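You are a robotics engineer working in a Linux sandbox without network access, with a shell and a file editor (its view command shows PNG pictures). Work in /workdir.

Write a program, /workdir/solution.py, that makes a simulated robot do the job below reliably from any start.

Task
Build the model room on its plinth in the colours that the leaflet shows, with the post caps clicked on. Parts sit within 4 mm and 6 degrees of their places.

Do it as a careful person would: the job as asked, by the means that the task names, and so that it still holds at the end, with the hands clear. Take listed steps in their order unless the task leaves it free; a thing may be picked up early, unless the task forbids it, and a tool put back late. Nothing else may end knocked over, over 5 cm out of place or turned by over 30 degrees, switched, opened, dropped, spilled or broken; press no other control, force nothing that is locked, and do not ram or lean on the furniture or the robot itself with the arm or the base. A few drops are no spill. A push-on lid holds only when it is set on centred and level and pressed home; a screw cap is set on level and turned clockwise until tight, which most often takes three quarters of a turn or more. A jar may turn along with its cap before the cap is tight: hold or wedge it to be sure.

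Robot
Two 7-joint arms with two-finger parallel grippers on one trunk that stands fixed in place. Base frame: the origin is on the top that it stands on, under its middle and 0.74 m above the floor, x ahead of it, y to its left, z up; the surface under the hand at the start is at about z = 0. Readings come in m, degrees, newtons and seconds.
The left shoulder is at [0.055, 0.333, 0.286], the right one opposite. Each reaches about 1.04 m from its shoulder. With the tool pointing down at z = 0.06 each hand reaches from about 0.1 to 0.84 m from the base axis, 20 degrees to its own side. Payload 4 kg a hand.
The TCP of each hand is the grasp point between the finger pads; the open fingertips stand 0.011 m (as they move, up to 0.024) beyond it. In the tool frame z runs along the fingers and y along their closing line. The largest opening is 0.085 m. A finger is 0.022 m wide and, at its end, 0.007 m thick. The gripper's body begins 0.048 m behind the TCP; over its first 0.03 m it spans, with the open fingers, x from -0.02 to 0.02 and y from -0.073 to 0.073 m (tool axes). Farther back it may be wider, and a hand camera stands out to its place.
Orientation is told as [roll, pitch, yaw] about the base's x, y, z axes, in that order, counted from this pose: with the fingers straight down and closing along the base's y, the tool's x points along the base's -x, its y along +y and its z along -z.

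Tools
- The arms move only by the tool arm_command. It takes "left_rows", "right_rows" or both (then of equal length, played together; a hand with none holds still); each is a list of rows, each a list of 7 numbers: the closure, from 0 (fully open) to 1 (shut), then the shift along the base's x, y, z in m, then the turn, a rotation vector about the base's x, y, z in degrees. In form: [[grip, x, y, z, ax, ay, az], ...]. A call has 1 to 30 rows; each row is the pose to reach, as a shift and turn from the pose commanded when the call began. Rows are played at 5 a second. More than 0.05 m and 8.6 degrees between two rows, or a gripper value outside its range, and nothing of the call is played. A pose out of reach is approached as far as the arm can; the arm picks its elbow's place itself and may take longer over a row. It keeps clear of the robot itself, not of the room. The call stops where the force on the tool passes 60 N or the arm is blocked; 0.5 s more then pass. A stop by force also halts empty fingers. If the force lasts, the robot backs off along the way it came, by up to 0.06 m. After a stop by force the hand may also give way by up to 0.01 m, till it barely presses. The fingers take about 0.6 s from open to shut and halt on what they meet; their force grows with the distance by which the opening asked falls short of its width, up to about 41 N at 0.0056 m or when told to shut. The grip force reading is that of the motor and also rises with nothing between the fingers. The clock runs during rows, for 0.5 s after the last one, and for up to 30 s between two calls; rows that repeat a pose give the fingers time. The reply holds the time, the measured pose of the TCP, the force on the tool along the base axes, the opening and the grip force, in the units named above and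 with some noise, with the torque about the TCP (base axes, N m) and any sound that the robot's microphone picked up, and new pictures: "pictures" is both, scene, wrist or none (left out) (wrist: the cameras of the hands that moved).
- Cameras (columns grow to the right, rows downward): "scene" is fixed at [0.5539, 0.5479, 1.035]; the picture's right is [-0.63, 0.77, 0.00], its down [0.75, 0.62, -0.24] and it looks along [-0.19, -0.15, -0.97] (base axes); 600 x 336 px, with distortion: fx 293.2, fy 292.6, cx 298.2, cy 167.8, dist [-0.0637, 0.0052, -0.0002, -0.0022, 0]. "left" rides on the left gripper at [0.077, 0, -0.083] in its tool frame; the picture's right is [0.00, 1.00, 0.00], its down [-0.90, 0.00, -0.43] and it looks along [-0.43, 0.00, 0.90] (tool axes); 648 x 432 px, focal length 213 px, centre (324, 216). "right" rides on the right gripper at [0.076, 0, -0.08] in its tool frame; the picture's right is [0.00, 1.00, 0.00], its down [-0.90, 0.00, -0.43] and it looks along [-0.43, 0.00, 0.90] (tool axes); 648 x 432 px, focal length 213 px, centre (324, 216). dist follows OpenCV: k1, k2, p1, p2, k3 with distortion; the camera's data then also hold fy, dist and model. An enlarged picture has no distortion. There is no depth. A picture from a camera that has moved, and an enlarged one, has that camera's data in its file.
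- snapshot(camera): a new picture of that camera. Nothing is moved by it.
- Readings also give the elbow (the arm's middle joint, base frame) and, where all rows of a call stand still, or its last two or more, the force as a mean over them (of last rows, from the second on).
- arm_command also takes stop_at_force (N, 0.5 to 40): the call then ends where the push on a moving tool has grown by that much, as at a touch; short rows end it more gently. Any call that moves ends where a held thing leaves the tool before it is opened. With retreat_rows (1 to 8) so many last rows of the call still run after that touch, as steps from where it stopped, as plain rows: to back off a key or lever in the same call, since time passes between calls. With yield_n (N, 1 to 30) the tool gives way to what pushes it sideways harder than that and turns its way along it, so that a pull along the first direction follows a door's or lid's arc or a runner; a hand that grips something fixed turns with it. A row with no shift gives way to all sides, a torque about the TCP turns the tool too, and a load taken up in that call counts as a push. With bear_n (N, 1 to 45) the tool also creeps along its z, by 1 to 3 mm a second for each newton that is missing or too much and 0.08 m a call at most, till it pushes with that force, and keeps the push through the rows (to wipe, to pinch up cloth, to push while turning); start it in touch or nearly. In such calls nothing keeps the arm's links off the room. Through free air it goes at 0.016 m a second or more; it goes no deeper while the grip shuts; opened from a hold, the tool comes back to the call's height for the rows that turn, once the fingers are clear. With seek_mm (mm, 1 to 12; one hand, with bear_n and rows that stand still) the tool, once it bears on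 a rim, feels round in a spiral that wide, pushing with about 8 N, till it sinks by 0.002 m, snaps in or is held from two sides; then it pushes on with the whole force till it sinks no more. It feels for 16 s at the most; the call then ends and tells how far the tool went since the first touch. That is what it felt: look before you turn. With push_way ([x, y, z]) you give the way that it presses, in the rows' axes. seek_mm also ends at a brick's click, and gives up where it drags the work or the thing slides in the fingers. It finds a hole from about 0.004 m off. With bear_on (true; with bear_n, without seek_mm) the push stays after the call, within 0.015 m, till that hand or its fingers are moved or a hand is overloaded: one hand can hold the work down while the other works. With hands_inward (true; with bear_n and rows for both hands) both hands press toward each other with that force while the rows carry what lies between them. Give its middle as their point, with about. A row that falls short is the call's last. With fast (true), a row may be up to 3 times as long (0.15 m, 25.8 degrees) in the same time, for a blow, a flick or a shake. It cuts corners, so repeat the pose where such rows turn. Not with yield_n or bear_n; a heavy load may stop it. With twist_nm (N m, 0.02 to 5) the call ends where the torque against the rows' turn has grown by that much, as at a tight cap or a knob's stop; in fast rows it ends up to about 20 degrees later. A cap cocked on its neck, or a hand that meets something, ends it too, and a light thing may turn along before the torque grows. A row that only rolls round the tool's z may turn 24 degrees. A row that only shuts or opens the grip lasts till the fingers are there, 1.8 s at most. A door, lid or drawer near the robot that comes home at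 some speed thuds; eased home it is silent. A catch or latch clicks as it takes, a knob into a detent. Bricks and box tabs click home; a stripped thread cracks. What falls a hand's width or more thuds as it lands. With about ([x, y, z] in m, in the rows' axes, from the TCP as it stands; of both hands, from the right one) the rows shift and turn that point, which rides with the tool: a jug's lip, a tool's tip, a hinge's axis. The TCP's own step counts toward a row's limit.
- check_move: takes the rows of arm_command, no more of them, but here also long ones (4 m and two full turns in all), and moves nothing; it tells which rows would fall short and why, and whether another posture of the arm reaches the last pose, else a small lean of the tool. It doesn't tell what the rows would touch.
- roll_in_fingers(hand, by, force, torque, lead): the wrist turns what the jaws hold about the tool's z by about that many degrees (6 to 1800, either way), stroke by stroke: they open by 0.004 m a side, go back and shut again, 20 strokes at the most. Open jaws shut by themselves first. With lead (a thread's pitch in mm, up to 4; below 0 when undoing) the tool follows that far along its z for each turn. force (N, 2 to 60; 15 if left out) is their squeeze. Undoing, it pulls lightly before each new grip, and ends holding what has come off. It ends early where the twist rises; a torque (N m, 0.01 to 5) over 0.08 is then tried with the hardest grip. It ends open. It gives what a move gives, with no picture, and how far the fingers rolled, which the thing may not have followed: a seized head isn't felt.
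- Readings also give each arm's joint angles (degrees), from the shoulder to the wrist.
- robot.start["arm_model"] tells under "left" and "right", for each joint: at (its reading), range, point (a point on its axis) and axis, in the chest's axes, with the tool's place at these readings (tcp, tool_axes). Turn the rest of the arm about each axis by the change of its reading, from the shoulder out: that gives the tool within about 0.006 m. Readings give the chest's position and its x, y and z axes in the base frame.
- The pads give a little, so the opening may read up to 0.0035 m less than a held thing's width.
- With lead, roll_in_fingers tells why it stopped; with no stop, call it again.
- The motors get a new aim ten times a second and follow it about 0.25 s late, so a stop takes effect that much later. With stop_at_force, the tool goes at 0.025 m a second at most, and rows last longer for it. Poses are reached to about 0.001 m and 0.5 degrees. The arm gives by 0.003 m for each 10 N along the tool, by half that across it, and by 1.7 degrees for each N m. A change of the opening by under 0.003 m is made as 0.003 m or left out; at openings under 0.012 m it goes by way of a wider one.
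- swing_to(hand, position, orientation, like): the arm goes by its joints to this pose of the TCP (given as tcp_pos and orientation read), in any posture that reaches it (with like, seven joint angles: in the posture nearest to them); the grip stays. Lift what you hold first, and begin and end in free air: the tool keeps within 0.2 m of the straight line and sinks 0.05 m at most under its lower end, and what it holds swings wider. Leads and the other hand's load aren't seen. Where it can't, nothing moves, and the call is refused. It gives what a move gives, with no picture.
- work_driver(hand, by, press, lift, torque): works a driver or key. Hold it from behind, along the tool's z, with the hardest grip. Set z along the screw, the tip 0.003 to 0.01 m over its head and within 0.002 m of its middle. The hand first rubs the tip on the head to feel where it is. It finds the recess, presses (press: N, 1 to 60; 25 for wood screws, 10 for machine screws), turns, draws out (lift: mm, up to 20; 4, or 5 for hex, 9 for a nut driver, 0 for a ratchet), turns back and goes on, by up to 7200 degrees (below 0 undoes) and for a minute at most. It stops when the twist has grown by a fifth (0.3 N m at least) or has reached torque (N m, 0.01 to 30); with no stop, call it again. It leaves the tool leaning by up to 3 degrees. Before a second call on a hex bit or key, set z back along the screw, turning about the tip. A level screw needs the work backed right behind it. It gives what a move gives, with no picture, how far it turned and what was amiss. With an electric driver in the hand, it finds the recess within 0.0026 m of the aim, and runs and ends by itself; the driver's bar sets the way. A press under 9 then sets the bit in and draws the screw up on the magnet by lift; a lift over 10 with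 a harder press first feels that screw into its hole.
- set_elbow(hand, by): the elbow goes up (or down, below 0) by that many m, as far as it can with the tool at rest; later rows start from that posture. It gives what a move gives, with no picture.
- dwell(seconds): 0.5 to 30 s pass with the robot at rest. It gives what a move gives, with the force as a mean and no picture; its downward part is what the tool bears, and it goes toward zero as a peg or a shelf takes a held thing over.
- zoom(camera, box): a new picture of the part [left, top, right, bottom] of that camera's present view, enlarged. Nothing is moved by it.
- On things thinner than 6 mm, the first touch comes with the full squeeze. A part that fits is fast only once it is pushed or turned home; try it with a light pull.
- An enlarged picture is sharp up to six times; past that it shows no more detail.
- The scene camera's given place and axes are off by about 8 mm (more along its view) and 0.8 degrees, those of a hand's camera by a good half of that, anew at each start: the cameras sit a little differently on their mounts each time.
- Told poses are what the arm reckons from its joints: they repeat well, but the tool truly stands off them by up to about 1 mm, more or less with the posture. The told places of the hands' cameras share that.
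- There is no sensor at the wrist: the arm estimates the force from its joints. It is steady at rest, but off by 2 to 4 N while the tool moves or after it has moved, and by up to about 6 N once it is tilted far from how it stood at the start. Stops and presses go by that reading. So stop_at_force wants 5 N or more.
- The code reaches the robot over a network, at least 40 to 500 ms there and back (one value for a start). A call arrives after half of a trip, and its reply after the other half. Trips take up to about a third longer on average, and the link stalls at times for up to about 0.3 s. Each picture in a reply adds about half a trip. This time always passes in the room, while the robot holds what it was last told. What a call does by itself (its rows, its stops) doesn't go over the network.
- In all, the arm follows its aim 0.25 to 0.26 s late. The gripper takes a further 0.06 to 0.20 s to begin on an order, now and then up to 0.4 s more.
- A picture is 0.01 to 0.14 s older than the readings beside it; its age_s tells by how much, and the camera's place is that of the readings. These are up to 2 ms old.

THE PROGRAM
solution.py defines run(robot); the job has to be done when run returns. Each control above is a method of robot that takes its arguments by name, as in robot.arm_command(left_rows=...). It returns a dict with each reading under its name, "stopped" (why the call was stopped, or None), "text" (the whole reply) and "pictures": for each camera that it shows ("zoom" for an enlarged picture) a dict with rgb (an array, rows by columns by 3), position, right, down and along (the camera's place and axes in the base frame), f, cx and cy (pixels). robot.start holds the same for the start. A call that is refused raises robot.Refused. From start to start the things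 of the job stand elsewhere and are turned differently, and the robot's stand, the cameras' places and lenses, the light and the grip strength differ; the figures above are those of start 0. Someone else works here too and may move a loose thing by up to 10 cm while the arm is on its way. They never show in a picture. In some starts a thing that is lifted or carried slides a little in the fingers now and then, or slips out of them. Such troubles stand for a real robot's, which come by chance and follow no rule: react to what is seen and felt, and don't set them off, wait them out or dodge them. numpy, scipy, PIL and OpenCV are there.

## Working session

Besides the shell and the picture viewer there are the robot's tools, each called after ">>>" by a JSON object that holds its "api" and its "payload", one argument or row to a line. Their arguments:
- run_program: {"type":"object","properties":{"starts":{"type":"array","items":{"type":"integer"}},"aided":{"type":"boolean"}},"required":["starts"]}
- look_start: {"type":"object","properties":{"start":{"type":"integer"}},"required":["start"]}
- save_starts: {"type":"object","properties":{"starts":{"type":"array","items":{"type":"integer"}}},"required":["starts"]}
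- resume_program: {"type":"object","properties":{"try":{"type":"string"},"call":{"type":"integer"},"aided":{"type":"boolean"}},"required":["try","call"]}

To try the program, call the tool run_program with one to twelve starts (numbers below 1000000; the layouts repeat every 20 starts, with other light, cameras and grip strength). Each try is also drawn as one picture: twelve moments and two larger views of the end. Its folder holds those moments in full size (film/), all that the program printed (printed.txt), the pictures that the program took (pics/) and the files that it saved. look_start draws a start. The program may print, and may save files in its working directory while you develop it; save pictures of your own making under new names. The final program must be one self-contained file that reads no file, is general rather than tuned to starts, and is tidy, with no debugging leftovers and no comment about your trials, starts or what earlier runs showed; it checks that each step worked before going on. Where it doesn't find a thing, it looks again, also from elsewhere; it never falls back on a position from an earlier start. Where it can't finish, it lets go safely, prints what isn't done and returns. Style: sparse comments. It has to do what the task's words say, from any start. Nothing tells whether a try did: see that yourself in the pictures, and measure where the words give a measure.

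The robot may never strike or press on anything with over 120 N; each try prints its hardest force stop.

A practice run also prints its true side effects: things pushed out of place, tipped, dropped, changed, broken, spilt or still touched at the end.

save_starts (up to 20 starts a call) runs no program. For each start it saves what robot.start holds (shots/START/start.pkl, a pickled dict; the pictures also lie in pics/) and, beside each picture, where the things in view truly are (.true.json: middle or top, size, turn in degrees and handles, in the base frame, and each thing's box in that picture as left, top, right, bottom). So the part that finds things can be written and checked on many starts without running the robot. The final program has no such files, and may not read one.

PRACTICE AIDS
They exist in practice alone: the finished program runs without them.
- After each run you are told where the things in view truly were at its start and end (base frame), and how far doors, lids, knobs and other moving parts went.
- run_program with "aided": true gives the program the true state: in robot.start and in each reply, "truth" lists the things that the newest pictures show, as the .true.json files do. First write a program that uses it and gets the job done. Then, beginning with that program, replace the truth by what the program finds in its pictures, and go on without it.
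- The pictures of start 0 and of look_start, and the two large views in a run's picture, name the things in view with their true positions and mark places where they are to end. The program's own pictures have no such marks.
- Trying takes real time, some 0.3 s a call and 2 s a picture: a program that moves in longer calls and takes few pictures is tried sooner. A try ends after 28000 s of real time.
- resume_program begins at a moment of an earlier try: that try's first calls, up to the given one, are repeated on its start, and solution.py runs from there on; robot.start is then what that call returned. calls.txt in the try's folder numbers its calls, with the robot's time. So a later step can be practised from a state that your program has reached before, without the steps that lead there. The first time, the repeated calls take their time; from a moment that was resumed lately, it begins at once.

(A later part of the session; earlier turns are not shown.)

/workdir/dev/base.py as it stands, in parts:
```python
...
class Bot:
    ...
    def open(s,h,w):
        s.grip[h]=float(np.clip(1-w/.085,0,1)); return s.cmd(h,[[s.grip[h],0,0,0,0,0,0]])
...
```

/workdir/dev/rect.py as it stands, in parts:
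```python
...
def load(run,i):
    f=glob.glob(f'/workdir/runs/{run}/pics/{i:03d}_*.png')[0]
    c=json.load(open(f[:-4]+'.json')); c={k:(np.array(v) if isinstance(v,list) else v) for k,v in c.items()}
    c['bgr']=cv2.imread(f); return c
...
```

```bash
cd /workdir && ls dev dev/src runs && cat dev/build.py
```

```text
dev:
a.png
b.png
base.py
build.py
lib.py
m_left_0.png
m_left_1.png
m_right_0.png
m_right_1.png
m_scene_0.png
m_scene_1.png
mont.py
rect.py
sheet.py
src

dev/src:
p1_geometry.py
p2_parts.py
p3_vision.py
p4_arm.py

runs:
002_start1
003_start2
004_start1
004_start10
004_start109
004_start11
004_start13
004_start14
004_start16
004_start18
004_start25
004_start4
004_start6
004_start7
005_start4
006_start4
007_start4
008_start23
008_start24
008_start27
008_start28
008_start29
008_start32
008_start42
008_start45
009_start23
010_start24
010_start27
010_start28
010_start29
010_start32
010_start42
010_start45
import sys,glob
src=''.join(open(f).read() for f in sorted(glob.glob('/workdir/dev/src/p*.py')))
open('/workdir/dev/lib.py','w').write(src)
for a in sys.argv[1:]: src+='\n\n'+open(f'/workdir/dev/{a}.py').read()
open('/workdir/solution.py','w').write(src)
compile(src,'solution.py','exec'); print(len(src.split('\n')),'lines')
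```

```bash
cd /workdir && cat dev/src/p1_geometry.py dev/src/p2_parts.py dev/src/p3_vision.py
```

```text
"""Builds the model room: posts, dado panels, dado rails, walls and post caps, in the leaflet's order."""
import itertools

import cv2
import numpy as np
from scipy import ndimage
from scipy.spatial import cKDTree
from scipy.spatial.transform import Rotation

MM = 1e-3
X, Y, Z = np.eye(3)
DOWN = np.diag([-1.0, 1.0, -1.0])


class Trouble(Exception):
    """A step did not work; the caller may look again and retry."""


class Dropped(Trouble):
    """The part is no longer between the fingers."""


# ---------------------------------------------------------------- geometry

def unit(v):
    return v / (np.linalg.norm(v, axis=-1, keepdims=True) + 1e-12)


def turn(axis, degrees):
    return Rotation.from_rotvec(np.radians(degrees) * unit(np.asarray(axis, float))).as_matrix()


def rotvec(R):
    return np.degrees(Rotation.from_matrix(R).as_rotvec())


def angle(a, b):
    return np.degrees(np.arccos(np.clip(unit(a) @ unit(b), -1, 1)))


def wrap(degrees):
    return (degrees + 180) % 360 - 180


def heading(v):
    return np.degrees(np.arctan2(v[1], v[0]))


def bearing(degrees):
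    return turn(Z, degrees) @ X


def swing(a, b):
    """The shortest rotation that takes direction a to b."""
    axis = np.cross(a, b)
    if np.linalg.norm(axis) < 1e-9:
        axis = np.cross(a, X if abs(a[0]) < 0.9 else Y)
    return turn(axis, angle(a, b))


def frame(p=(0, 0, 0), R=None):
    T = np.eye(4)
    T[:3, 3] = p
    if R is not None:
        T[:3, :3] = R
    return T


def axes(y, z):
    z = unit(z)
    y = unit(y - (y @ z) * z)
    return np.column_stack([np.cross(y, z), y, z])


def inv(T):
    return frame(-T[:3, :3].T @ T[:3, 3], T[:3, :3].T)


def apply(T, points):
    return points @ T[:3, :3].T + T[:3, 3]


def shifted(T, d):
    return frame(T[:3, 3] + d, T[:3, :3])


def turned(T, R, about):
    return frame(about + R @ (T[:3, 3] - about), R @ T[:3, :3])


def gap(A, B):
    return np.linalg.norm(A[:3, 3] - B[:3, 3]), np.linalg.norm(rotvec(A[:3, :3] @ B[:3, :3].T))


def blend(A, B, t):
    v = rotvec(B[:3, :3] @ A[:3, :3].T)
    return frame(A[:3, 3] + t * (B[:3, 3] - A[:3, 3]), turn(v, t * np.linalg.norm(v)) @ A[:3, :3])


def tool_down(yaw, pitch=0.0):
    """Tool axes; a positive pitch lifts the camera."""
    return turn(Z, yaw) @ turn(Y, pitch) @ DOWN


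CORNERS = np.array(list(itertools.product((-1.0, 1.0), repeat=3)))


class Boxes:
    """Oriented boxes, for clearance and for lines of sight."""

    def __init__(self, centre=(), half=(), R=None):
        self.centre = np.reshape(centre, (-1, 3)).astype(float)
        self.half = np.reshape(half, (-1, 3)).astype(float)
        self.R = np.tile(np.eye(3), (len(self.half), 1, 1)) if R is None else np.reshape(R, (-1, 3, 3))

    @staticmethod
    def spans(*rows):
        """Each row is x0, x1, y0, y1, z0, z1 in mm."""
        a = np.array(rows, float).reshape(-1, 3, 2) * MM
        return Boxes(a.mean(2), np.abs(a[:, :, 1] - a[:, :, 0]) / 2)

    @staticmethod
    def bar(a, b, wide, thick):
        a, b = np.array(a, float) * MM, np.array(b, float) * MM
        return Boxes((a + b) / 2, (wide * MM / 2, thick * MM / 2, np.linalg.norm(b - a) / 2), swing(Z, b - a))

    def __add__(self, other):
        return Boxes(np.vstack([self.centre, other.centre]), np.vstack([self.half, other.half]),
                     np.vstack([self.R, other.R]))

    def at(self, T):
        return Boxes(apply(T, self.centre), self.half, T[:3, :3] @ self.R)

    def grown(self, by):
        return Boxes(self.centre, self.half + by, self.R)

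    def near(self, point, radius):
        keep = self.distances(point[None])[:, 0] < radius
        return Boxes(self.centre[keep], self.half[keep], self.R[keep])

    def corners(self):
        return (CORNERS * self.half[:, None]) @ self.R.transpose(0, 2, 1) + self.centre[:, None]

    def local(self, points):
        return points[None] @ self.R - self.centre[:, None] @ self.R

    def distances(self, points):
        q = np.abs(self.local(points)) - self.half[:, None]
        out = np.maximum(q, 0)
        deepest = np.maximum(np.maximum(q[..., 0], q[..., 1]), q[..., 2])
        return np.sqrt(np.einsum('ijk,ijk->ij', out, out)) + np.minimum(deepest, 0)

    def distance(self, points):
        return self.distances(points).min(0, initial=1.0)

    def hides(self, eye, points, reach=1.0):
        """Whether the ray from the eye meets a box before it is reach times as far as the point."""
        start = self.local(eye[None])
        way = (points - eye)[None] @ self.R + 1e-12
        a, b = (-self.half[:, None] - start) / way, (self.half[:, None] - start) / way
        low, high = np.minimum(a, b), np.maximum(a, b)
        enter = np.maximum(np.maximum(low[..., 0], low[..., 1]), low[..., 2])
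        leave = np.minimum(np.minimum(high[..., 0], high[..., 1]), high[..., 2])
        return ((enter < leave) & (enter < reach) & (leave > 0)).any(0)

    def skin(self, step):
        out = [np.zeros((0, 3))]
        for centre, half, R in zip(self.centre, self.half, self.R):
            ticks = [np.linspace(-1, 1, int(np.ceil(2 * h / step)) + 1) for h in half]
            grid = np.stack(np.meshgrid(*ticks), -1).reshape(-1, 3)
            out.append((grid[np.abs(grid).max(1) > 0.999] * half) @ R.T + centre)
        return np.vstack(out)


# ---------------------------------------------------------------- the kit and the hand (sizes in mm)

OUTLINE, CREASE, MARK, SMOOTH, DETAIL = range(5)


def edge(a, b, face1, face2, sort, step=3.0):
    """Samples along an edge: point, tangent, the normals of its two faces and its sort."""
    a, b = np.array(a, float), np.array(b, float)
    n = max(1, round(np.linalg.norm(b - a) / step))
    return [np.r_[(a + (b - a) * (i + 0.5) / n) * MM, unit(b - a), face1, face2, sort] for i in range(n)]


def prism(outline, z0, z1, sort=OUTLINE, step=3.0):
    """Edges of an upright prism over an anticlockwise outline."""
    rows, points = [], [np.r_[p, 0.0] for p in outline]
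    for a, b, c in zip(points, points[1:] + points[:1], points[2:] + points[:2]):
        side, following = unit(np.cross(b - a, Z)), unit(np.cross(c - b, Z))
        fine = step if np.linalg.norm(b - a) > 30 else 1.5
        rows += edge(a + z1 * Z, b + z1 * Z, side, Z, sort, fine) + edge(a + z0 * Z, b + z0 * Z, side, -Z, sort, fine)
        if np.cross(side, following)[2] > 0:
            rows += edge(b + z0 * Z, b + z1 * Z, side, following, sort, step if z1 - z0 > 30 else 2.0)
    return rows


def lathe(profile, sort=OUTLINE, n=48):
    """Edges of a turned body; the profile lists (radius, height) from the bottom up."""
    profile = np.array(profile, float)
    normals = [np.array([0.0, -1.0])] + [unit(np.array([b[1] - a[1], a[0] - b[0]])) for a, b in zip(profile, profile[1:])]
    normals.append(np.array([0.0, 1.0]))
    rows = []
    for k in range(n):
        before, here, middle, after = (turn(Z, 360 * (k + d) / n) for d in (-0.5, 0, 0.5, 1))
        for i, (r, z) in enumerate(profile):
            below, above = (np.array([m[0], 0, m[1]]) for m in normals[i:i + 2])
            p = np.array([r, 0, z])
            rows += edge(here @ p, after @ p, middle @ below, middle @ above, sort, 99)
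            if i + 1 < len(profile):
                q = np.array([profile[i + 1, 0], 0, profile[i + 1, 1]])
                rows += edge(here @ p, here @ q, before @ above, middle @ above, SMOOTH if sort == OUTLINE else -1, 2.0)
    return [r for r in rows if r[12] >= 0]


def rectangle(x0, x1, y0, y1):
    return [(x0, y0), (x1, y0), (x1, y1), (x0, y1)]


def patch(outline, z, step):
    """The border of a flat patch that is not of the part's colour."""
    rows, points = [], [np.r_[p, z] for p in outline]
    for a, b in zip(points, points[1:] + points[:1]):
        rows += edge(a, b, -unit(np.cross(b - a, Z)), Z, MARK, step)
    return rows


class Shape:
    def __init__(self, kind, colour, size, boxes, edges, flips):
        self.kind, self.colour, self.size, self.boxes = kind, colour, np.array(size) * MM, boxes
        self.edges = np.array(edges)
        self.flips = [frame(R=R) for R in flips]
        self.skin = boxes.skin(6 * MM)


def panel_shape(kind, colour, height):
    h = height / 2
    return Shape(kind, colour, (130, 6, height), Boxes.spans((-65, 65, -3, 3, -h, h)),
                 prism(rectangle(-65, 65, -3, 3), -h, h), [np.eye(3), turn(Z, 180)])


def post_shape():
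    side = [(11, -11), (11, -3.5), (6, -3.5), (6, 3.5), (11, 3.5)]
    section = [tuple((turn(Z, 90 * k) @ np.r_[p, 0])[:2]) for k in range(4) for p in side]
    bars = [(3.5 * i, 11 * i, 3.5 * j, 11 * j, -64, 63) for i in (-1, 1) for j in (-1, 1)]
    boxes = Boxes.spans(*bars, (-6, 6, -6, 6, -64, 63), (-3.2, 3.2, -3.2, 3.2, 63, 72), (-6.7, 6.7, -6.7, 6.7, -80, -64))
    edges = prism(section, -64, 63, step=5.0) + lathe([(4, 64), (4, 71), (3, 72)], DETAIL, 24)
    edges += prism(rectangle(-6.7, 6.7, -6.7, 6.7), -79.5, -64, DETAIL)
    return Shape('post', 'white', (22, 22, 128), boxes, edges, [turn(Z, 90 * k) for k in range(4)])


def rail_shape():
    end = [(60, -6), (60, -3), (65, -3), (65, 3), (60, 3), (60, 6)]
    return Shape('rail', 'white', (130, 12, 14), Boxes.spans((-60, 60, -6, 6, -7, 7), (-65, 65, -3, 3, -7, 7)),
                 prism(end + [(-x, -y) for x, y in end], -7, 7), [np.eye(3), turn(Z, 180), turn(X, 180), turn(Y, 180)])


def cap_shape():
    boxes = sum((Boxes.spans((-11.5, 11.5, -3.1, 3.1, -8.5, 4)).at(frame(R=turn(Z, a))) for a in range(0, 180, 30)),
                Boxes.spans((-3, 3, -3, 3, 4, 8)))
    edges = lathe([(11.2, -8.5), (12, -7.7), (12, 3.7), (5, 7.7), (1.5, 8.5)])
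    return Shape('cap', 'gold', (24, 24, 17), boxes, edges, [turn(Z, a) for a in range(0, 360, 15)])


def plinth_shape():
    edges = prism(rectangle(-95, 95, -95, 95), 0, 22, step=5.0) + patch(rectangle(-61, 87, -87, 61), 22, 5.0)
    for x, y in SOCKETS:
        edges += patch(rectangle(x - 7, x + 7, y - 7, y + 7), 22, 2.0)
    return Shape('plinth', 'white', (190, 190, 22), Boxes.spans((-95, 95, -95, 95, 0, 22)), edges, [np.eye(3)])


SOCKETS = [(-72, 72), (72, 72), (-72, -72)]
DECK, POST_TOP = 22 * MM, 150 * MM
PLINTH, POST, RAIL, CAP = plinth_shape(), post_shape(), rail_shape(), cap_shape()
BLUE, GREEN = panel_shape('dado', 'blue', 42), panel_shape('dado', 'green', 42)
PINK, YELLOW = panel_shape('wall', 'pink', 68), panel_shape('wall', 'yellow', 68)


def left_wall(z):
    return frame(np.array([-72, 0, z]) * MM, turn(Z, 90))


def right_wall(z):
    return frame(np.array([0, 72, z]) * MM)


# The leaflet's steps: what goes where, in the plinth's frame.
STEPS = ([(f'post {i + 1}', POST, frame(np.array([x, y, 86]) * MM)) for i, (x, y) in enumerate(SOCKETS)]
         + [('blue dado panel', BLUE, left_wall(43)), ('green dado panel', GREEN, right_wall(43)),
            ('left dado rail', RAIL, left_wall(71)), ('right dado rail', RAIL, right_wall(71)),
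            ('pink clock wall', PINK, left_wall(112)), ('yellow window wall', YELLOW, right_wall(112))]
         + [(f'post cap {i + 1}', CAP, frame(np.array([x, y, 158.5]) * MM)) for i, (x, y) in enumerate(SOCKETS)])

WIDE_OPEN = 0.085


def fingertip(opening):
    """How far the fingertips stand beyond the TCP."""
    return 0.024 + 0.0572 * (np.sqrt(1 - (opening / 0.1144 - 0.096) ** 2) - 0.995)


def finger_boxes(opening):
    w, tip = opening / 2 / MM, fingertip(opening) / MM
    boxes = Boxes()
    for s in (-1, 1):
        boxes += Boxes.spans((-11, 11, s * w, s * (w + 7), tip - 37.5, tip),
                             (-9, 9, s * (w + 7), s * (w + 13), tip - 42, tip - 6))
    return boxes


def palm_boxes(opening):
    w, tip = opening / 2 / MM, fingertip(opening) / MM
    boxes = Boxes.spans((-20, 20, -22, 22, -68, -48), (-20, 20, -42, 42, -95, -68))
    for s in (-1, 1):
        knuckle = (0, s * (58 + w * 0.24), -68 - w * 0.5)
        boxes += Boxes.spans((-14, 14, s * w, s * (w + 28), tip - 55, tip - 40))
        boxes += Boxes.bar((0, s * (w + 6), tip - 54), (0, s * 13, -88), 38, 13)
        boxes += Boxes.bar((0, s * (w + 24), tip - 44), knuckle, 28, 13)
    return boxes


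def wrist_boxes():
    drums = Boxes.spans((-37, 37, -16, 16, -200, -92), (-43, 43, -18, 18, -355, -200))
    boxes = Boxes.spans((-59, -34, -19, 19, -127, -84), (36, 80, -46, 46, -172, -138), (34, 70, -6, 6, -126, -100))
    return sum((drums.at(frame(R=turn(Z, a))) for a in range(0, 180, 45)), boxes)


CAMERA_HOUSING = Boxes.spans((-16, 16, -14, 14, -30, 0))


class Camera:
    def __init__(self, picture, tool):
        self.mount = inv(tool) @ frame(picture['position'], np.column_stack([picture[k] for k in ('right', 'down', 'along')]))
```

```bash
cd /workdir && cat dev/src/p4_arm.py
```

```text
# ---------------------------------------------------------------- the arms

class Link:
    """The robot with its latest readings."""

    def __init__(self, robot):
        self.robot, self.now = robot, dict(robot.start)

    def call(self, tool, **arguments):
        try:
            reply = getattr(self.robot, tool)(**arguments)
        except self.robot.Refused as refusal:
            raise Trouble(f'{tool} was refused: {refusal}') from refusal
        if 'left_tcp_pos' in reply:
            self.now = reply
        return reply


def split_pose(R):
    """Tool axes as a lean (a rotation vector) and a yaw."""
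    lean = swing(-Z, R[:, 2])
    return rotvec(lean), heading(lean.T @ R @ DOWN @ X)


def join_pose(lean, yaw):
    return turn(lean, np.linalg.norm(lean)) @ tool_down(yaw)


class Arm:
    def __init__(self, link, side):
        self.link, self.side = link, side
        start = link.robot.start
        model = start['arm_model'][side]
        joints = np.array(model['point']) + start['chest position']
        self.shoulder = np.array([*joints[0, :2], joints[1, 2]])
        self.upper, self.fore = np.linalg.norm(joints[3] - joints[1]), np.linalg.norm(joints[5] - joints[3])
        self.wrist = np.linalg.norm(np.array(model['tcp']) - model['point'][5])
        self.aim, self.settled = self.pose, 1
        self.opening, self.holding = WIDE_OPEN, False
        self.camera = Camera(start['pictures'][side], self.pose)
        self.rigid = wrist_boxes() + CAMERA_HOUSING.at(self.camera.mount)
        self.rigid_skin = self.rigid.skin(14 * MM)
        self.skins = {}

    def reading(self, name):
        return np.array(self.link.now[f'{self.side}_{name}'], float)

    @property
    def pose(self):
        R = Rotation.from_euler('xyz', self.reading('orientation'), degrees=True).as_matrix()
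        return frame(self.reading('tcp_pos'), R @ DOWN)

    @property
    def width(self):
        return float(self.reading('grip_width'))

    def boxes(self):
        return (finger_boxes(self.width) + palm_boxes(self.width) + self.rigid).at(self.pose)

    def skin(self, opening):
        """Points on the fingers, and on the rest of the hand."""
        key = round(opening / MM)
        if key not in self.skins:
            self.skins[key] = (finger_boxes(key * MM).skin(4.5 * MM),
                               np.vstack([palm_boxes(key * MM).skin(10 * MM), self.rigid_skin]))
        return self.skins[key]

    def radius(self, p):
        return np.linalg.norm((p - self.shoulder)[:2])

    def azimuth(self, p):
        return heading(p - self.shoulder)

    def posture(self, T):
        """With the elbow up: the bend of the elbow and wrist, the last joint's angle and the elbow's place."""
        tool = T[:3, 2]
        reach = T[:3, 3] - self.wrist * tool - self.shoulder
        d = np.linalg.norm(reach)
        bend = np.degrees(np.arccos(np.clip((d * d - self.upper ** 2 - self.fore ** 2) / (2 * self.upper * self.fore), -1, 1)))
        rise = np.arccos(np.clip((d * d + self.upper ** 2 - self.fore ** 2) / (2 * d * self.upper), -1, 1))
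        hinge = unit(np.cross(Z, reach))
        elbow = self.upper * (np.cos(rise) * reach + np.sin(rise) * np.cross(reach, hinge)) / d
        forearm = unit(reach - elbow)
        axis = unit(np.cross(forearm, tool) + 0.25 * hinge)
        roll = np.degrees(np.arctan2(-axis @ T[:3, 0], -axis @ T[:3, 1]))
        return bend, angle(forearm, tool), roll, self.shoulder + elbow

    def ease(self, T):
        """Degrees left to the nearest joint limit; below 0 the pose is out of reach."""
        bend, flex, roll, _ = self.posture(T)
        return min(2 * (141.5 - bend), bend - 18, 112 - flex, 163 - abs(roll))

    def rows(self, poses):
        closure = 1.0 if self.holding else 1 - self.opening / WIDE_OPEN
        return [[float(v) for v in (closure, *(T[:3, 3] - self.aim[:3, 3]), *rotvec(T[:3, :3] @ self.aim[:3, :3].T))]
                for T in poses]

    def line(self, goals, step=0.04):
        poses, at = [], self.aim
        for goal in goals:
            distance, degrees = gap(at, goal)
            n = max(1, int(np.ceil(max(distance / step, degrees / 8.2) - 1e-6)))
            poses += [blend(at, goal, (i + 1) / n) for i in range(n)]
            at = goal
        return poses

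    def play(self, poses, **options):
        """Plays the poses; False where the arm was stopped."""
        while poses:
            count = 30
            for i, T in enumerate(poses[:30]):
                if gap(self.aim, T)[1] > 165:
                    count = i
                    break
            batch, poses, begun = poses[:count], poses[count:], self.aim
            reply = self.link.call('arm_command', **{f'{self.side}_rows': self.rows(batch)}, pictures='none', **options)
            self.track(reply, begun, batch, 'bear_n' in options)
            if self.holding and (self.width < 3 * MM or 'left the tool' in str(reply['stopped'])):
                self.holding, self.opening = False, self.width
                raise Dropped('the part slipped out of the fingers')
            if reply['stopped']:
                return False
        return True

    def track(self, reply, begun, batch, pressing):
        """Keeps an estimate of the commanded pose, which the rows count from."""
        pose = self.pose
        if "row's line" in str(reply['stopped']):
            along = [blend(a, b, t) for a, b in zip([begun] + batch, batch) for t in np.linspace(0, 1, 21)]
            self.aim, self.settled = min(along, key=lambda T: np.linalg.norm(T[:3, 3] - pose[:3, 3])), 1
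        elif reply['stopped'] or pressing or np.any(np.greater(gap(pose, batch[-1]), (4 * MM, 2))):
            self.aim, self.settled = pose, 0
        elif np.linalg.norm(self.reading('wrist_force')) > 5.5:
            self.aim = batch[-1]
        else:
            self.settled += 1
            self.aim = blend(batch[-1], pose, max(0.25, 1 / self.settled))

    def move(self, *goals, step=0.04, **options):
        return self.play(self.line(goals, step), **options)

    def reach(self, *goals, step=0.04, **options):
        """Moves and makes sure that the hand got there."""
        if not self.move(*goals, step=step, **options) or np.any(np.greater(gap(self.pose, goals[-1]), (5 * MM, 3))):
            raise Trouble(f'the {self.side} hand did not get where it was sent')

    def open(self, opening):
        if self.holding or abs(opening - self.opening) > 2 * MM:
            self.opening, self.holding = min(opening, WIDE_OPEN), False
            self.play([self.aim])

    def grip(self):
        self.opening = 0.0
        self.play([self.aim])
        self.holding = self.width > 3 * MM
        return self.width

    def route(self, start, goal, winding):
        """A straight way that keeps off the arm's own column, with the yaw wound the given way."""
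        (lean0, yaw0), (lean1, yaw1) = split_pose(start[:3, :3]), split_pose(goal[:3, :3])
        twist = wrap(yaw1 - yaw0)
        twist -= winding * 360 * np.sign(twist)
        n = int(np.ceil(max(gap(start, goal)[0] / 0.036, np.hypot(twist, np.linalg.norm(lean1 - lean0)) / 7.6, 1)))
        nearest = min(self.radius(start[:3, 3]), self.radius(goal[:3, 3]), 0.27)
        poses = []
        for t in np.arange(1, n + 1) / n:
            p = start[:3, 3] + t * (goal[:3, 3] - start[:3, 3])
            p = p + bearing(self.azimuth(p)) * max(0.0, nearest - self.radius(p))
            poses.append(frame(p, join_pose(lean0 + t * (lean1 - lean0), yaw0 + t * twist)))
        return poses

    def winding(self, start, goal):
        """0 or 1: the way round that keeps the last joint off its stop."""
        joint = self.reading('joint angles')[6] * (1 if self.side == 'left' else -1)
        first = self.posture(start)[2]
        if abs(first) > 120 and abs(joint) > 100 and gap(start, self.aim)[1] < 30 and first * joint * ROLL_SIGN < 0:
            first -= 360 * np.sign(first)
        ends = []
        for winding in (0, 1):
            rolls = [first] + [self.posture(T)[2] for T in self.route(start, goal, winding)[::-3][::-1]]
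            ends.append(abs(np.unwrap(rolls, period=360)[-1]))
        return int(ends[1] < ends[0])

    def raise_elbow(self):
        low = self.posture(self.pose)[3][2] - self.reading('elbow')[2]
        if low > 0.05:
            self.link.call('set_elbow', hand=self.side, by=float(low))
            self.settled = 0


ROLL_SIGN = 1
```

View /workdir/start0/pics/000_scene.png

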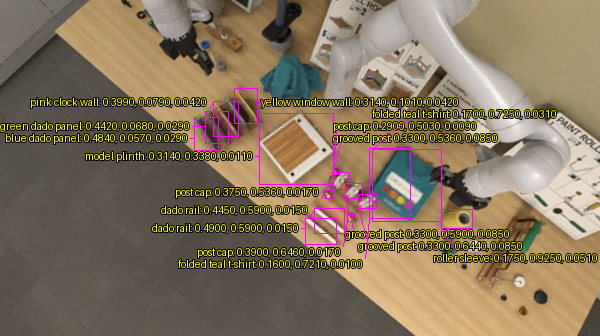

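```bash
cd /workdir && cat dev/base.py dev/sheet.py dev/rect.py; ls shots/0 shots/0/pics; python3 -c "
import json
d=json.load(open('shots/0/pics/000_scene.true.json'))
print(type(d))
for t in (d if isinstance(d,list) else d['things']): print(t)
"
```

```text
import numpy as np, pickle, cv2
from scipy.spatial.transform import Rotation as Rot
R0=np.diag([-1.,1,-1])
def rz(a): return Rot.from_euler('z',a,degrees=True).as_matrix()
def ry(a): return Rot.from_euler('y',a,degrees=True).as_matrix()
def rx(a): return Rot.from_euler('x',a,degrees=True).as_matrix()
def down(yaw,pitch=0,roll=0): return rz(yaw)@ry(pitch)@rx(roll)@R0
class Bot:
    def __init__(s,robot):
        s.r=robot; s.last=robot.start; s.grip={'left':0.,'right':0.}; s.log=open('log.txt','w'); s.shots=[]
    def say(s,*a): print(*a,file=s.log,flush=True)
    def pose(s,h):
        return np.array(s.last[h+'_tcp_pos'],float), Rot.from_euler('xyz',s.last[h+'_orientation'],degrees=True).as_matrix()@R0
    def cmd(s,h,rows,**k):
        k.setdefault('pictures','none')
        s.last=s.r.arm_command(**{h+'_rows':[[float(x) for x in r] for r in rows]},**k)
        if s.last['stopped']: s.say('stopped',s.last['stopped'])
        return s.last
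    def go(s,h,p,R=None,step=.04,**k):
        p0,Rc=s.pose(h); R=Rc if R is None else R
        rv=Rot.from_matrix(R@Rc.T).as_rotvec(degrees=True); d=np.array(p)-p0
        n=max(1,int(np.ceil(max(np.linalg.norm(d)/step,np.linalg.norm(rv)/8))))
        return s.cmd(h,[[s.grip[h],*(d*i/n),*(rv*i/n)] for i in range(1,n+1)],**k)
    def swing(s,h,p,R,**k):
        s.last=s.r.swing_to(hand=h,position=[float(x) for x in p],orientation=[float(x) for x in Rot.from_matrix(R@R0).as_euler('xyz',degrees=True)],**k)
    def open(s,h,w):
        s.grip[h]=float(np.clip(1-w/.085,0,1)); return s.cmd(h,[[s.grip[h],0,0,0,0,0,0]])
    def st(s,h,tag=''):
        l=s.last; s.say(tag,l['time'],l[h+'_tcp_pos'],l[h+'_orientation'],'F',l[h+'_wrist_force'],'w',l[h+'_grip_width'],l[h+'_grip_force'],'q',l[h+'_joint angles'])
    def snap(s,h):
        r=s.r.snapshot(camera=h); s.shots.append(r); return r['pictures'][h]
    def zoom(s,h,cam,P,k):
        d=np.array(P)-cam['position']; z=d@cam['along']
        u=cam['cx']+cam['f']*(d@cam['right'])/z; v=cam['cy']+cam['f']*(d@cam['down'])/z
        H,W=cam['rgb'].shape[:2]; w,hh=W/k,H/k
        l=int(np.clip(u-w/2,0,W-w)); t=int(np.clip(v-hh/2,0,H-hh))
        r=s.r.zoom(camera=h,box=[l,t,int(l+w),int(t+hh)]); s.shots.append(r); return r['pictures']['zoom']
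import cv2,glob,sys,numpy as np
def sheet(files,out,cols=3,w=648):
    ims=[]
    for f in files:
        im=cv2.imread(f); im=cv2.resize(im,(w,w*2//3),interpolation=cv2.INTER_AREA)
        cv2.putText(im,f.split('/')[-1][:-4],(5,18),0,0.55,(0,0,255),2); ims.append(im)
    while len(ims)%cols: ims.append(np.zeros_like(ims[0]))
    cv2.imwrite(out,np.vstack([np.hstack(ims[i:i+cols]) for i in range(0,len(ims),cols)]))
if __name__=='__main__':
    d=sys.argv[1]; cols=int(sys.argv[2]); w=int(sys.argv[3])
    fs=[]
    for a in sys.argv[4:]:
        if '-' in a:
            lo,hi=map(int,a.split('-')); r=range(lo,hi+1)
        else: r=[int(a)]
        for i in r: fs+=sorted(glob.glob(f'/workdir/runs/{d}/pics/{i:03d}_*.png'))
    sheet(fs,'/workdir/dev/a.png',cols,w)
import cv2,json,numpy as np,glob
def load(run,i):
    f=glob.glob(f'/workdir/runs/{run}/pics/{i:03d}_*.png')[0]
    c=json.load(open(f[:-4]+'.json')); c={k:(np.array(v) if isinstance(v,list) else v) for k,v in c.items()}
    c['bgr']=cv2.imread(f); return c
def rect(c,O,U,V,ur,vr,s,grid=10,gain=1):
    "O origin; U right; V up; ranges in mm; s px/mm"
    O,U,V=map(lambda a:np.array(a,float),(O,U,V))
    u=np.arange(ur[0]*s,ur[1]*s)/s; v=np.arange(vr[1]*s,vr[0]*s,-1)/s
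    P=O+u[None,:,None]*U/1e3+v[:,None,None]*V/1e3-c['position']
    z=P@c['along']; x=c['cx']+c['f']*(P@c['right'])/z-.5; y=c['cy']+c['f']*(P@c['down'])/z-.5
    im=cv2.remap(c['bgr'],x.astype('f4'),y.astype('f4'),cv2.INTER_CUBIC)
    im=(255*(im/255.)**(1/gain)).astype('u1')
    ov=im.copy()
    for g in range(int(np.ceil(ur[0]/grid))*grid,ur[1],grid):
        X=int((g-ur[0])*s); cv2.line(ov,(X,0),(X,im.shape[0]),(255,0,0),1); cv2.putText(im,str(g),(X+2,12),0,.38,(0,0,255),1)
    for g in range(int(np.ceil(vr[0]/grid))*grid,vr[1],grid):
        Y=int((vr[1]-g)*s); cv2.line(ov,(0,Y),(im.shape[1],Y),(255,0,0),1); cv2.putText(im,str(g),(2,Y-2),0,.38,(0,0,255),1)
    return cv2.addWeighted(im,.7,ov,.3,0)
def hs(*ims):
    H=max(i.shape[0] for i in ims); return np.hstack([np.pad(i,((0,H-i.shape[0]),(0,4),(0,0))) for i in ims])
shots/0:
pics
start.pkl

shots/0/pics:
000_left.json
000_left.png
000_left.true.json
000_right.json
000_right.png
000_right.true.json
000_scene.json
000_scene.png
000_scene.true.json
<class 'dict'>
{'name': 'model plinth', 'centre': [0.314, 0.338, 0.011], 'size': [0.19, 0.19, 0.022], 'yaw': -12.0, 'tilt': 0, 'foot_top_z': [0.0, 0.022], 'box': [259, 113, 333, 184]}
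{'name': 'grooved post', 'centre': [0.33, 0.536, 0.085], 'size': [0.022, 0.022, 0.152], 'yaw': 90.0, 'tilt': 0, 'foot_top_z': [0.009, 0.161], 'box': [333, 172, 348, 189]}
{'name': 'grooved post', 'centre': [0.33, 0.59, 0.085], 'size': [0.022, 0.022, 0.152], 'yaw': 90.0, 'tilt': 0, 'foot_top_z': [0.009, 0.161], 'box': [345, 183, 362, 198]}
{'name': 'grooved post', 'centre': [0.33, 0.644, 0.085], 'size': [0.022, 0.022, 0.152], 'yaw': 90.0, 'tilt': 0, 'foot_top_z': [0.009, 0.161], 'box': [358, 194, 376, 208]}
{'name': 'green dado panel', 'centre': [0.442, 0.068, 0.029], 'size': [0.13, 0.006, 0.042], 'yaw': 75.0, 'tilt': 0, 'foot_top_z': [0.008, 0.05], 'box': [205, 111, 228, 143]}
{'name': 'blue dado panel', 'centre': [0.484, 0.057, 0.029], 'size': [0.13, 0.006, 0.042], 'yaw': 75.0, 'tilt': 0, 'foot_top_z': [0.008, 0.05], 'box': [194, 117, 218, 150]}
{'name': 'dado rail', 'centre': [0.445, 0.59, 0.015], 'size': [0.13, 0.012, 0.014], 'yaw': 90.0, 'tilt': 0, 'foot_top_z': [0.008, 0.022], 'box': [314, 208, 344, 233]}
{'name': 'dado rail', 'centre': [0.49, 0.59, 0.015], 'size': [0.13, 0.012, 0.014], 'yaw': 90.0, 'tilt': 0, 'foot_top_z': [0.008, 0.022], 'box': [305, 218, 336, 244]}
{'name': 'yellow window wall', 'centre': [0.314, 0.101, 0.042], 'size': [0.13, 0.006, 0.068], 'yaw': 75.0, 'tilt': 0, 'foot_top_z': [0.008, 0.076], 'box': [234, 88, 257, 123]}
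{'name': 'pink clock wall', 'centre': [0.399, 0.079, 0.042], 'size': [0.13, 0.006, 0.068], 'yaw': 75.0, 'tilt': 0, 'foot_top_z': [0.008, 0.076], 'box': [213, 101, 238, 136]}
{'name': 'post cap', 'centre': [0.375, 0.536, 0.017], 'size': [0.024, 0.024, 0.017], 'yaw': -103.0, 'tilt': 0, 'foot_top_z': [0.008, 0.025], 'box': [325, 190, 333, 198]}
{'name': 'post cap', 'centre': [0.29, 0.503, 0.009], 'size': [0.024, 0.024, 0.017], 'yaw': -59.0, 'tilt': 0, 'foot_top_z': [0.0, 0.017], 'box': [333, 167, 339, 174]}
{'name': 'post cap', 'centre': [0.39, 0.646, 0.017], 'size': [0.024, 0.024, 0.017], 'yaw': 90.0, 'tilt': 0, 'foot_top_z': [0.008, 0.025], 'box': [347, 214, 355, 221]}
{'name': 'folded teal t-shirt', 'centre': [0.17, 0.725, 0.031], 'size': [0.189, 0.229, 0.021], 'yaw': 91.0, 'tilt': 0, 'foot_top_z': [0.021, 0.042], 'box': [372, 149, 441, 221]}
{'name': 'roller sleeve', 'centre': [0.175, 0.925, 0.051], 'size': [0.056, 0.056, 0.102], 'yaw': 90.0, 'tilt': 0, 'foot_top_z': [0.0, 0.102], 'box': [441, 209, 472, 228]}
{'name': 'folded teal t-shirt', 'centre': [0.16, 0.721, 0.01], 'size': [0.189, 0.229, 0.021], 'yaw': 89.0, 'tilt': 0, 'foot_top_z': [-0.002, 0.022], 'box': [369, 148, 410, 218]}
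```

```bash
cd /workdir && cat > dev/tab.py <<'E'
import json,glob,pickle,numpy as np
short={'model plinth':'PL','grooved post':'po','green dado panel':'G','blue dado panel':'B','dado rail':'ra','yellow window wall':'Y','pink clock wall':'P','post cap':'c','grey window wall':'gr'}
for s in range(20):
    seen={}
    for f in sorted(glob.glob(f'shots/{s}/pics/*.true.json')):
        d=json.load(open(f)); d=d if isinstance(d,list) else d['things']
        for t in d: seen[(t['name'],tuple(t['centre']))]=t
    st=pickle.load(open(f'shots/{s}/start.pkl','rb'))
    out=[]
    for (n,c),t in sorted(seen.items()):
        if n in short:
            out.append(f"{short[n]}({c[0]*1e3:.0f},{c[1]*1e3:.0f}"+(f",z{c[2]*1e3:.0f}" if short[n] in('c',) else '')+(f",y{t['yaw']:.0f}" if short[n] in('PL','Y','ra') else '')+(f",t{t['tilt']}" if t['tilt']>2 else '')+')')
    print(s,'L',np.round(st['left_tcp_pos'],2),'R',np.round(st['right_tcp_pos'],2),'cam',np.round(st['pictures']['scene']['position'],2))
    print('   ',' '.join(out))
E
python3 dev/tab.py
```

```text
0 L [0.21 0.78 0.27] R [0.37 0.04 0.33] cam [0.55 0.55 1.03]
    B(484,57) ra(445,590,y90) ra(490,590,y90) G(442,68) po(330,536) po(330,590) po(330,644) PL(314,338,y-12) P(399,79) c(290,503,z9) c(375,536,z17) c(390,646,z17) Y(314,101,y75)
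1 L [0.42 0.46 0.28] R [0.37 0.06 0.31] cam [-0.54 -0.54  0.58]
    B(-13,635) ra(10,160,y-90) ra(55,160,y-90) G(31,638) po(170,106) po(170,160) po(170,214) PL(246,408,y-180) P(74,641) c(110,216,z17) Y(162,647,y-86)
2 L [0.38 0.5  0.33] R [0.37 0.05 0.29] cam [0.57 1.15 0.45]
    B(457,58) ra(395,590,y90) ra(485,570,y81,t90) G(414,63) gr(326,72) po(280,536) po(280,590) po(280,644) PL(367,347,y12) P(370,68) c(340,590,z17) c(357,519,z17) c(458,684,z9) Y(282,77,y84)
3 L [0.48 0.58 0.26] R [0.37 0.03 0.29] cam [ 0.62 -0.77  0.68]
    B(442,88) ra(395,590,y90) ra(440,590,y90) G(400,77) gr(315,54) po(280,536) po(280,590) po(280,644) PL(355,353,y29) P(358,65) c(340,534,z17) c(354,580,z17) c(357,629,z17) Y(273,42,y105)
4 L [0.43 0.62 0.3 ] R [0.38 0.02 0.26] cam [0.3  1.16 0.55]
    B(447,73) ra(395,590,y90) ra(440,590,y90) G(403,77) gr(316,84) po(280,536) po(280,590) po(280,644) PL(366,360,y-138) P(359,80) c(340,534,z17) c(340,590,z17) c(340,646,z17) Y(272,88,y85)
5 L [0.39 0.48 0.34] R [0.37 0.07 0.29] cam [0.91 0.88 0.49]
    B(403,142) ra(402,589,y85) ra(447,585,y85) G(365,119) gr(290,73) po(283,544) po(288,598) po(292,652) PL(307,333,y-178) P(328,96) c(343,537,z17) c(348,593,z17) c(352,649,z17) Y(253,50,y122)
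6 L [0.38 0.5  0.36] R [0.37 0.05 0.34] cam [0.39 1.26 0.32]
    B(442,122) ra(420,635,y83) ra(459,585,y83) G(401,108) gr(317,80) po(293,552) po(300,605) po(307,659) PL(322,360,y155) P(359,94) c(367,653,z17) c(378,602,z17) c(404,536,z17) Y(276,65,y109)
7 L [0.42 0.63 0.29] R [0.37 0.04 0.27] cam [0.69 1.05 0.55]
    B(457,129) ra(395,590,y90) ra(440,590,y90) G(413,134) gr(326,143) po(280,536) po(280,590) po(280,644) PL(365,381,y86) P(370,138) c(331,605,z17) c(340,534,z17) c(348,659,z17) Y(282,147,y84)
8 L [0.41 0.63 0.34] R [0.38 0.01 0.25] cam [ 0.91 -0.24  0.38]
    B(420,90) ra(395,590,y90) ra(440,590,y90) G(377,83) gr(290,68) po(280,536) po(280,590) po(280,644) PL(345,358,y-119) P(333,75) c(335,684,z9) c(340,590,z17) c(354,550,z17) Y(246,61,y99)
9 L [0.17 0.66 0.32] R [0.37 0.07 0.32] cam [0.94 1.39 0.41]
    B(449,48) ra(395,590,y90) ra(440,590,y90) G(405,56) gr(319,72) po(280,536) po(280,590) po(280,644) PL(328,334,y167) P(362,64) c(331,716,z9) c(351,625,z17) c(389,741,z9) Y(275,79,y80)
10 L [ 0.54 -0.04  0.33] R [ 0.42 -0.56  0.33] cam [0.77 0.38 0.48]
    B(557,-570) ra(495,-110,y90) ra(540,-110,y90) G(514,-578) gr(428,-594) po(380,-164) po(380,-110) po(380,-56) PL(394,-337,y-18) P(471,-586) c(422,-169,z17) c(425,-54,z17) c(455,-113,z17) Y(385,-602,y101)
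11 L [0.42 0.58 0.27] R [0.37 0.05 0.35] cam [0.33 1.17 0.5 ]
    B(421,69) ra(395,590,y90) ra(478,523,y-94,t90) G(377,72) gr(289,78) po(280,536) po(280,590) po(280,644) PL(396,329,y-79) P(333,75) c(237,554,z11,t17) c(316,593,z17) c(350,549,z17) Y(245,81,y86)
12 L [0.46 0.61 0.26] R [0.37 0.02 0.34] cam [0.81 1.79 0.69]
    B(399,56) ra(395,590,y90) ra(458,514,y83) G(362,80) gr(287,126) po(280,536) po(280,590) po(280,644) PL(330,376,y90) P(324,103) c(340,534,z17) c(340,590,z17) Y(249,149,y58)
13 L [0.41 0.44 0.36] R [0.38 0.03 0.25] cam [0.59 1.18 0.38]
    B(434,107) ra(395,497,y180) ra(478,674,y85,t90) G(390,107) gr(302,107) po(280,536) po(280,590) po(280,644) PL(342,341,y88) P(346,107) c(340,534,z17) c(340,646,z17) c(473,567,z9) Y(258,107,y90)
14 L [0.21 0.78 0.3 ] R [0.38 0.01 0.35] cam [0.37 0.15 1.03]
    B(416,95) ra(395,590,y90) ra(440,590,y90) G(372,101) po(280,536) po(280,590) po(280,644) PL(397,373,y86) P(328,107) c(240,526,z13,t26) c(353,655,z17) c(359,587,z17) Y(241,119,y82)
15 L [0.17 0.66 0.31] R [0.37 0.04 0.27] cam [ 0.9  -0.28  0.37]
    B(409,89) ra(395,590,y90) ra(440,590,y90) G(367,103) gr(284,130) po(280,536) po(280,590) po(280,644) PL(263,347,y11) P(325,116) c(271,497,z9) c(340,534,z17) c(340,590,z17) Y(242,143,y72)
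16 L [0.41 0.55 0.28] R [0.38 0.02 0.34] cam [ 0.46 -0.46  0.54]
    B(440,59) ra(395,590,y90) ra(480,616,y97,t90) G(396,62) gr(309,68) po(280,536) po(280,590) po(280,644) PL(290,358,y-177) P(353,65) c(338,556,z17) c(366,479,z10,t144) c(470,506,z13,t27) Y(265,70,y86)
17 L [0.21 0.78 0.3 ] R [0.37 0.07 0.26] cam [0.75 1.47 0.61]
    B(450,77) ra(395,590,y90) ra(440,590,y90) G(406,75) gr(318,70) po(280,536) po(280,590) po(280,644) PL(341,360,y-155) P(362,72) c(324,546,z17) c(340,646,z17) c(358,601,z17) Y(274,68,y93)
18 L [0.4  0.43 0.33] R [0.37 0.05 0.35] cam [0.66 0.48 1.34]
    B(419,57) ra(426,675,y-148,t11) ra(439,496,y3) G(380,76) gr(301,115) po(280,536) po(280,590) po(280,644) PL(231,378,y96) P(340,95) c(236,517,z9) c(340,515,z17) c(473,536,z12,t22) Y(261,134,y64)
19 L [0.4  0.6  0.35] R [0.37 0.05 0.34] cam [0.53 0.43 1.4 ]
    B(426,117) ra(407,587,y85) ra(467,673,y77,t6) G(382,115) gr(294,110) po(287,544) po(292,598) po(297,651) PL(317,354,y-83) P(338,113) c(240,546,z9) c(362,520,z17) c(371,582,z17) Y(250,108,y93)
```

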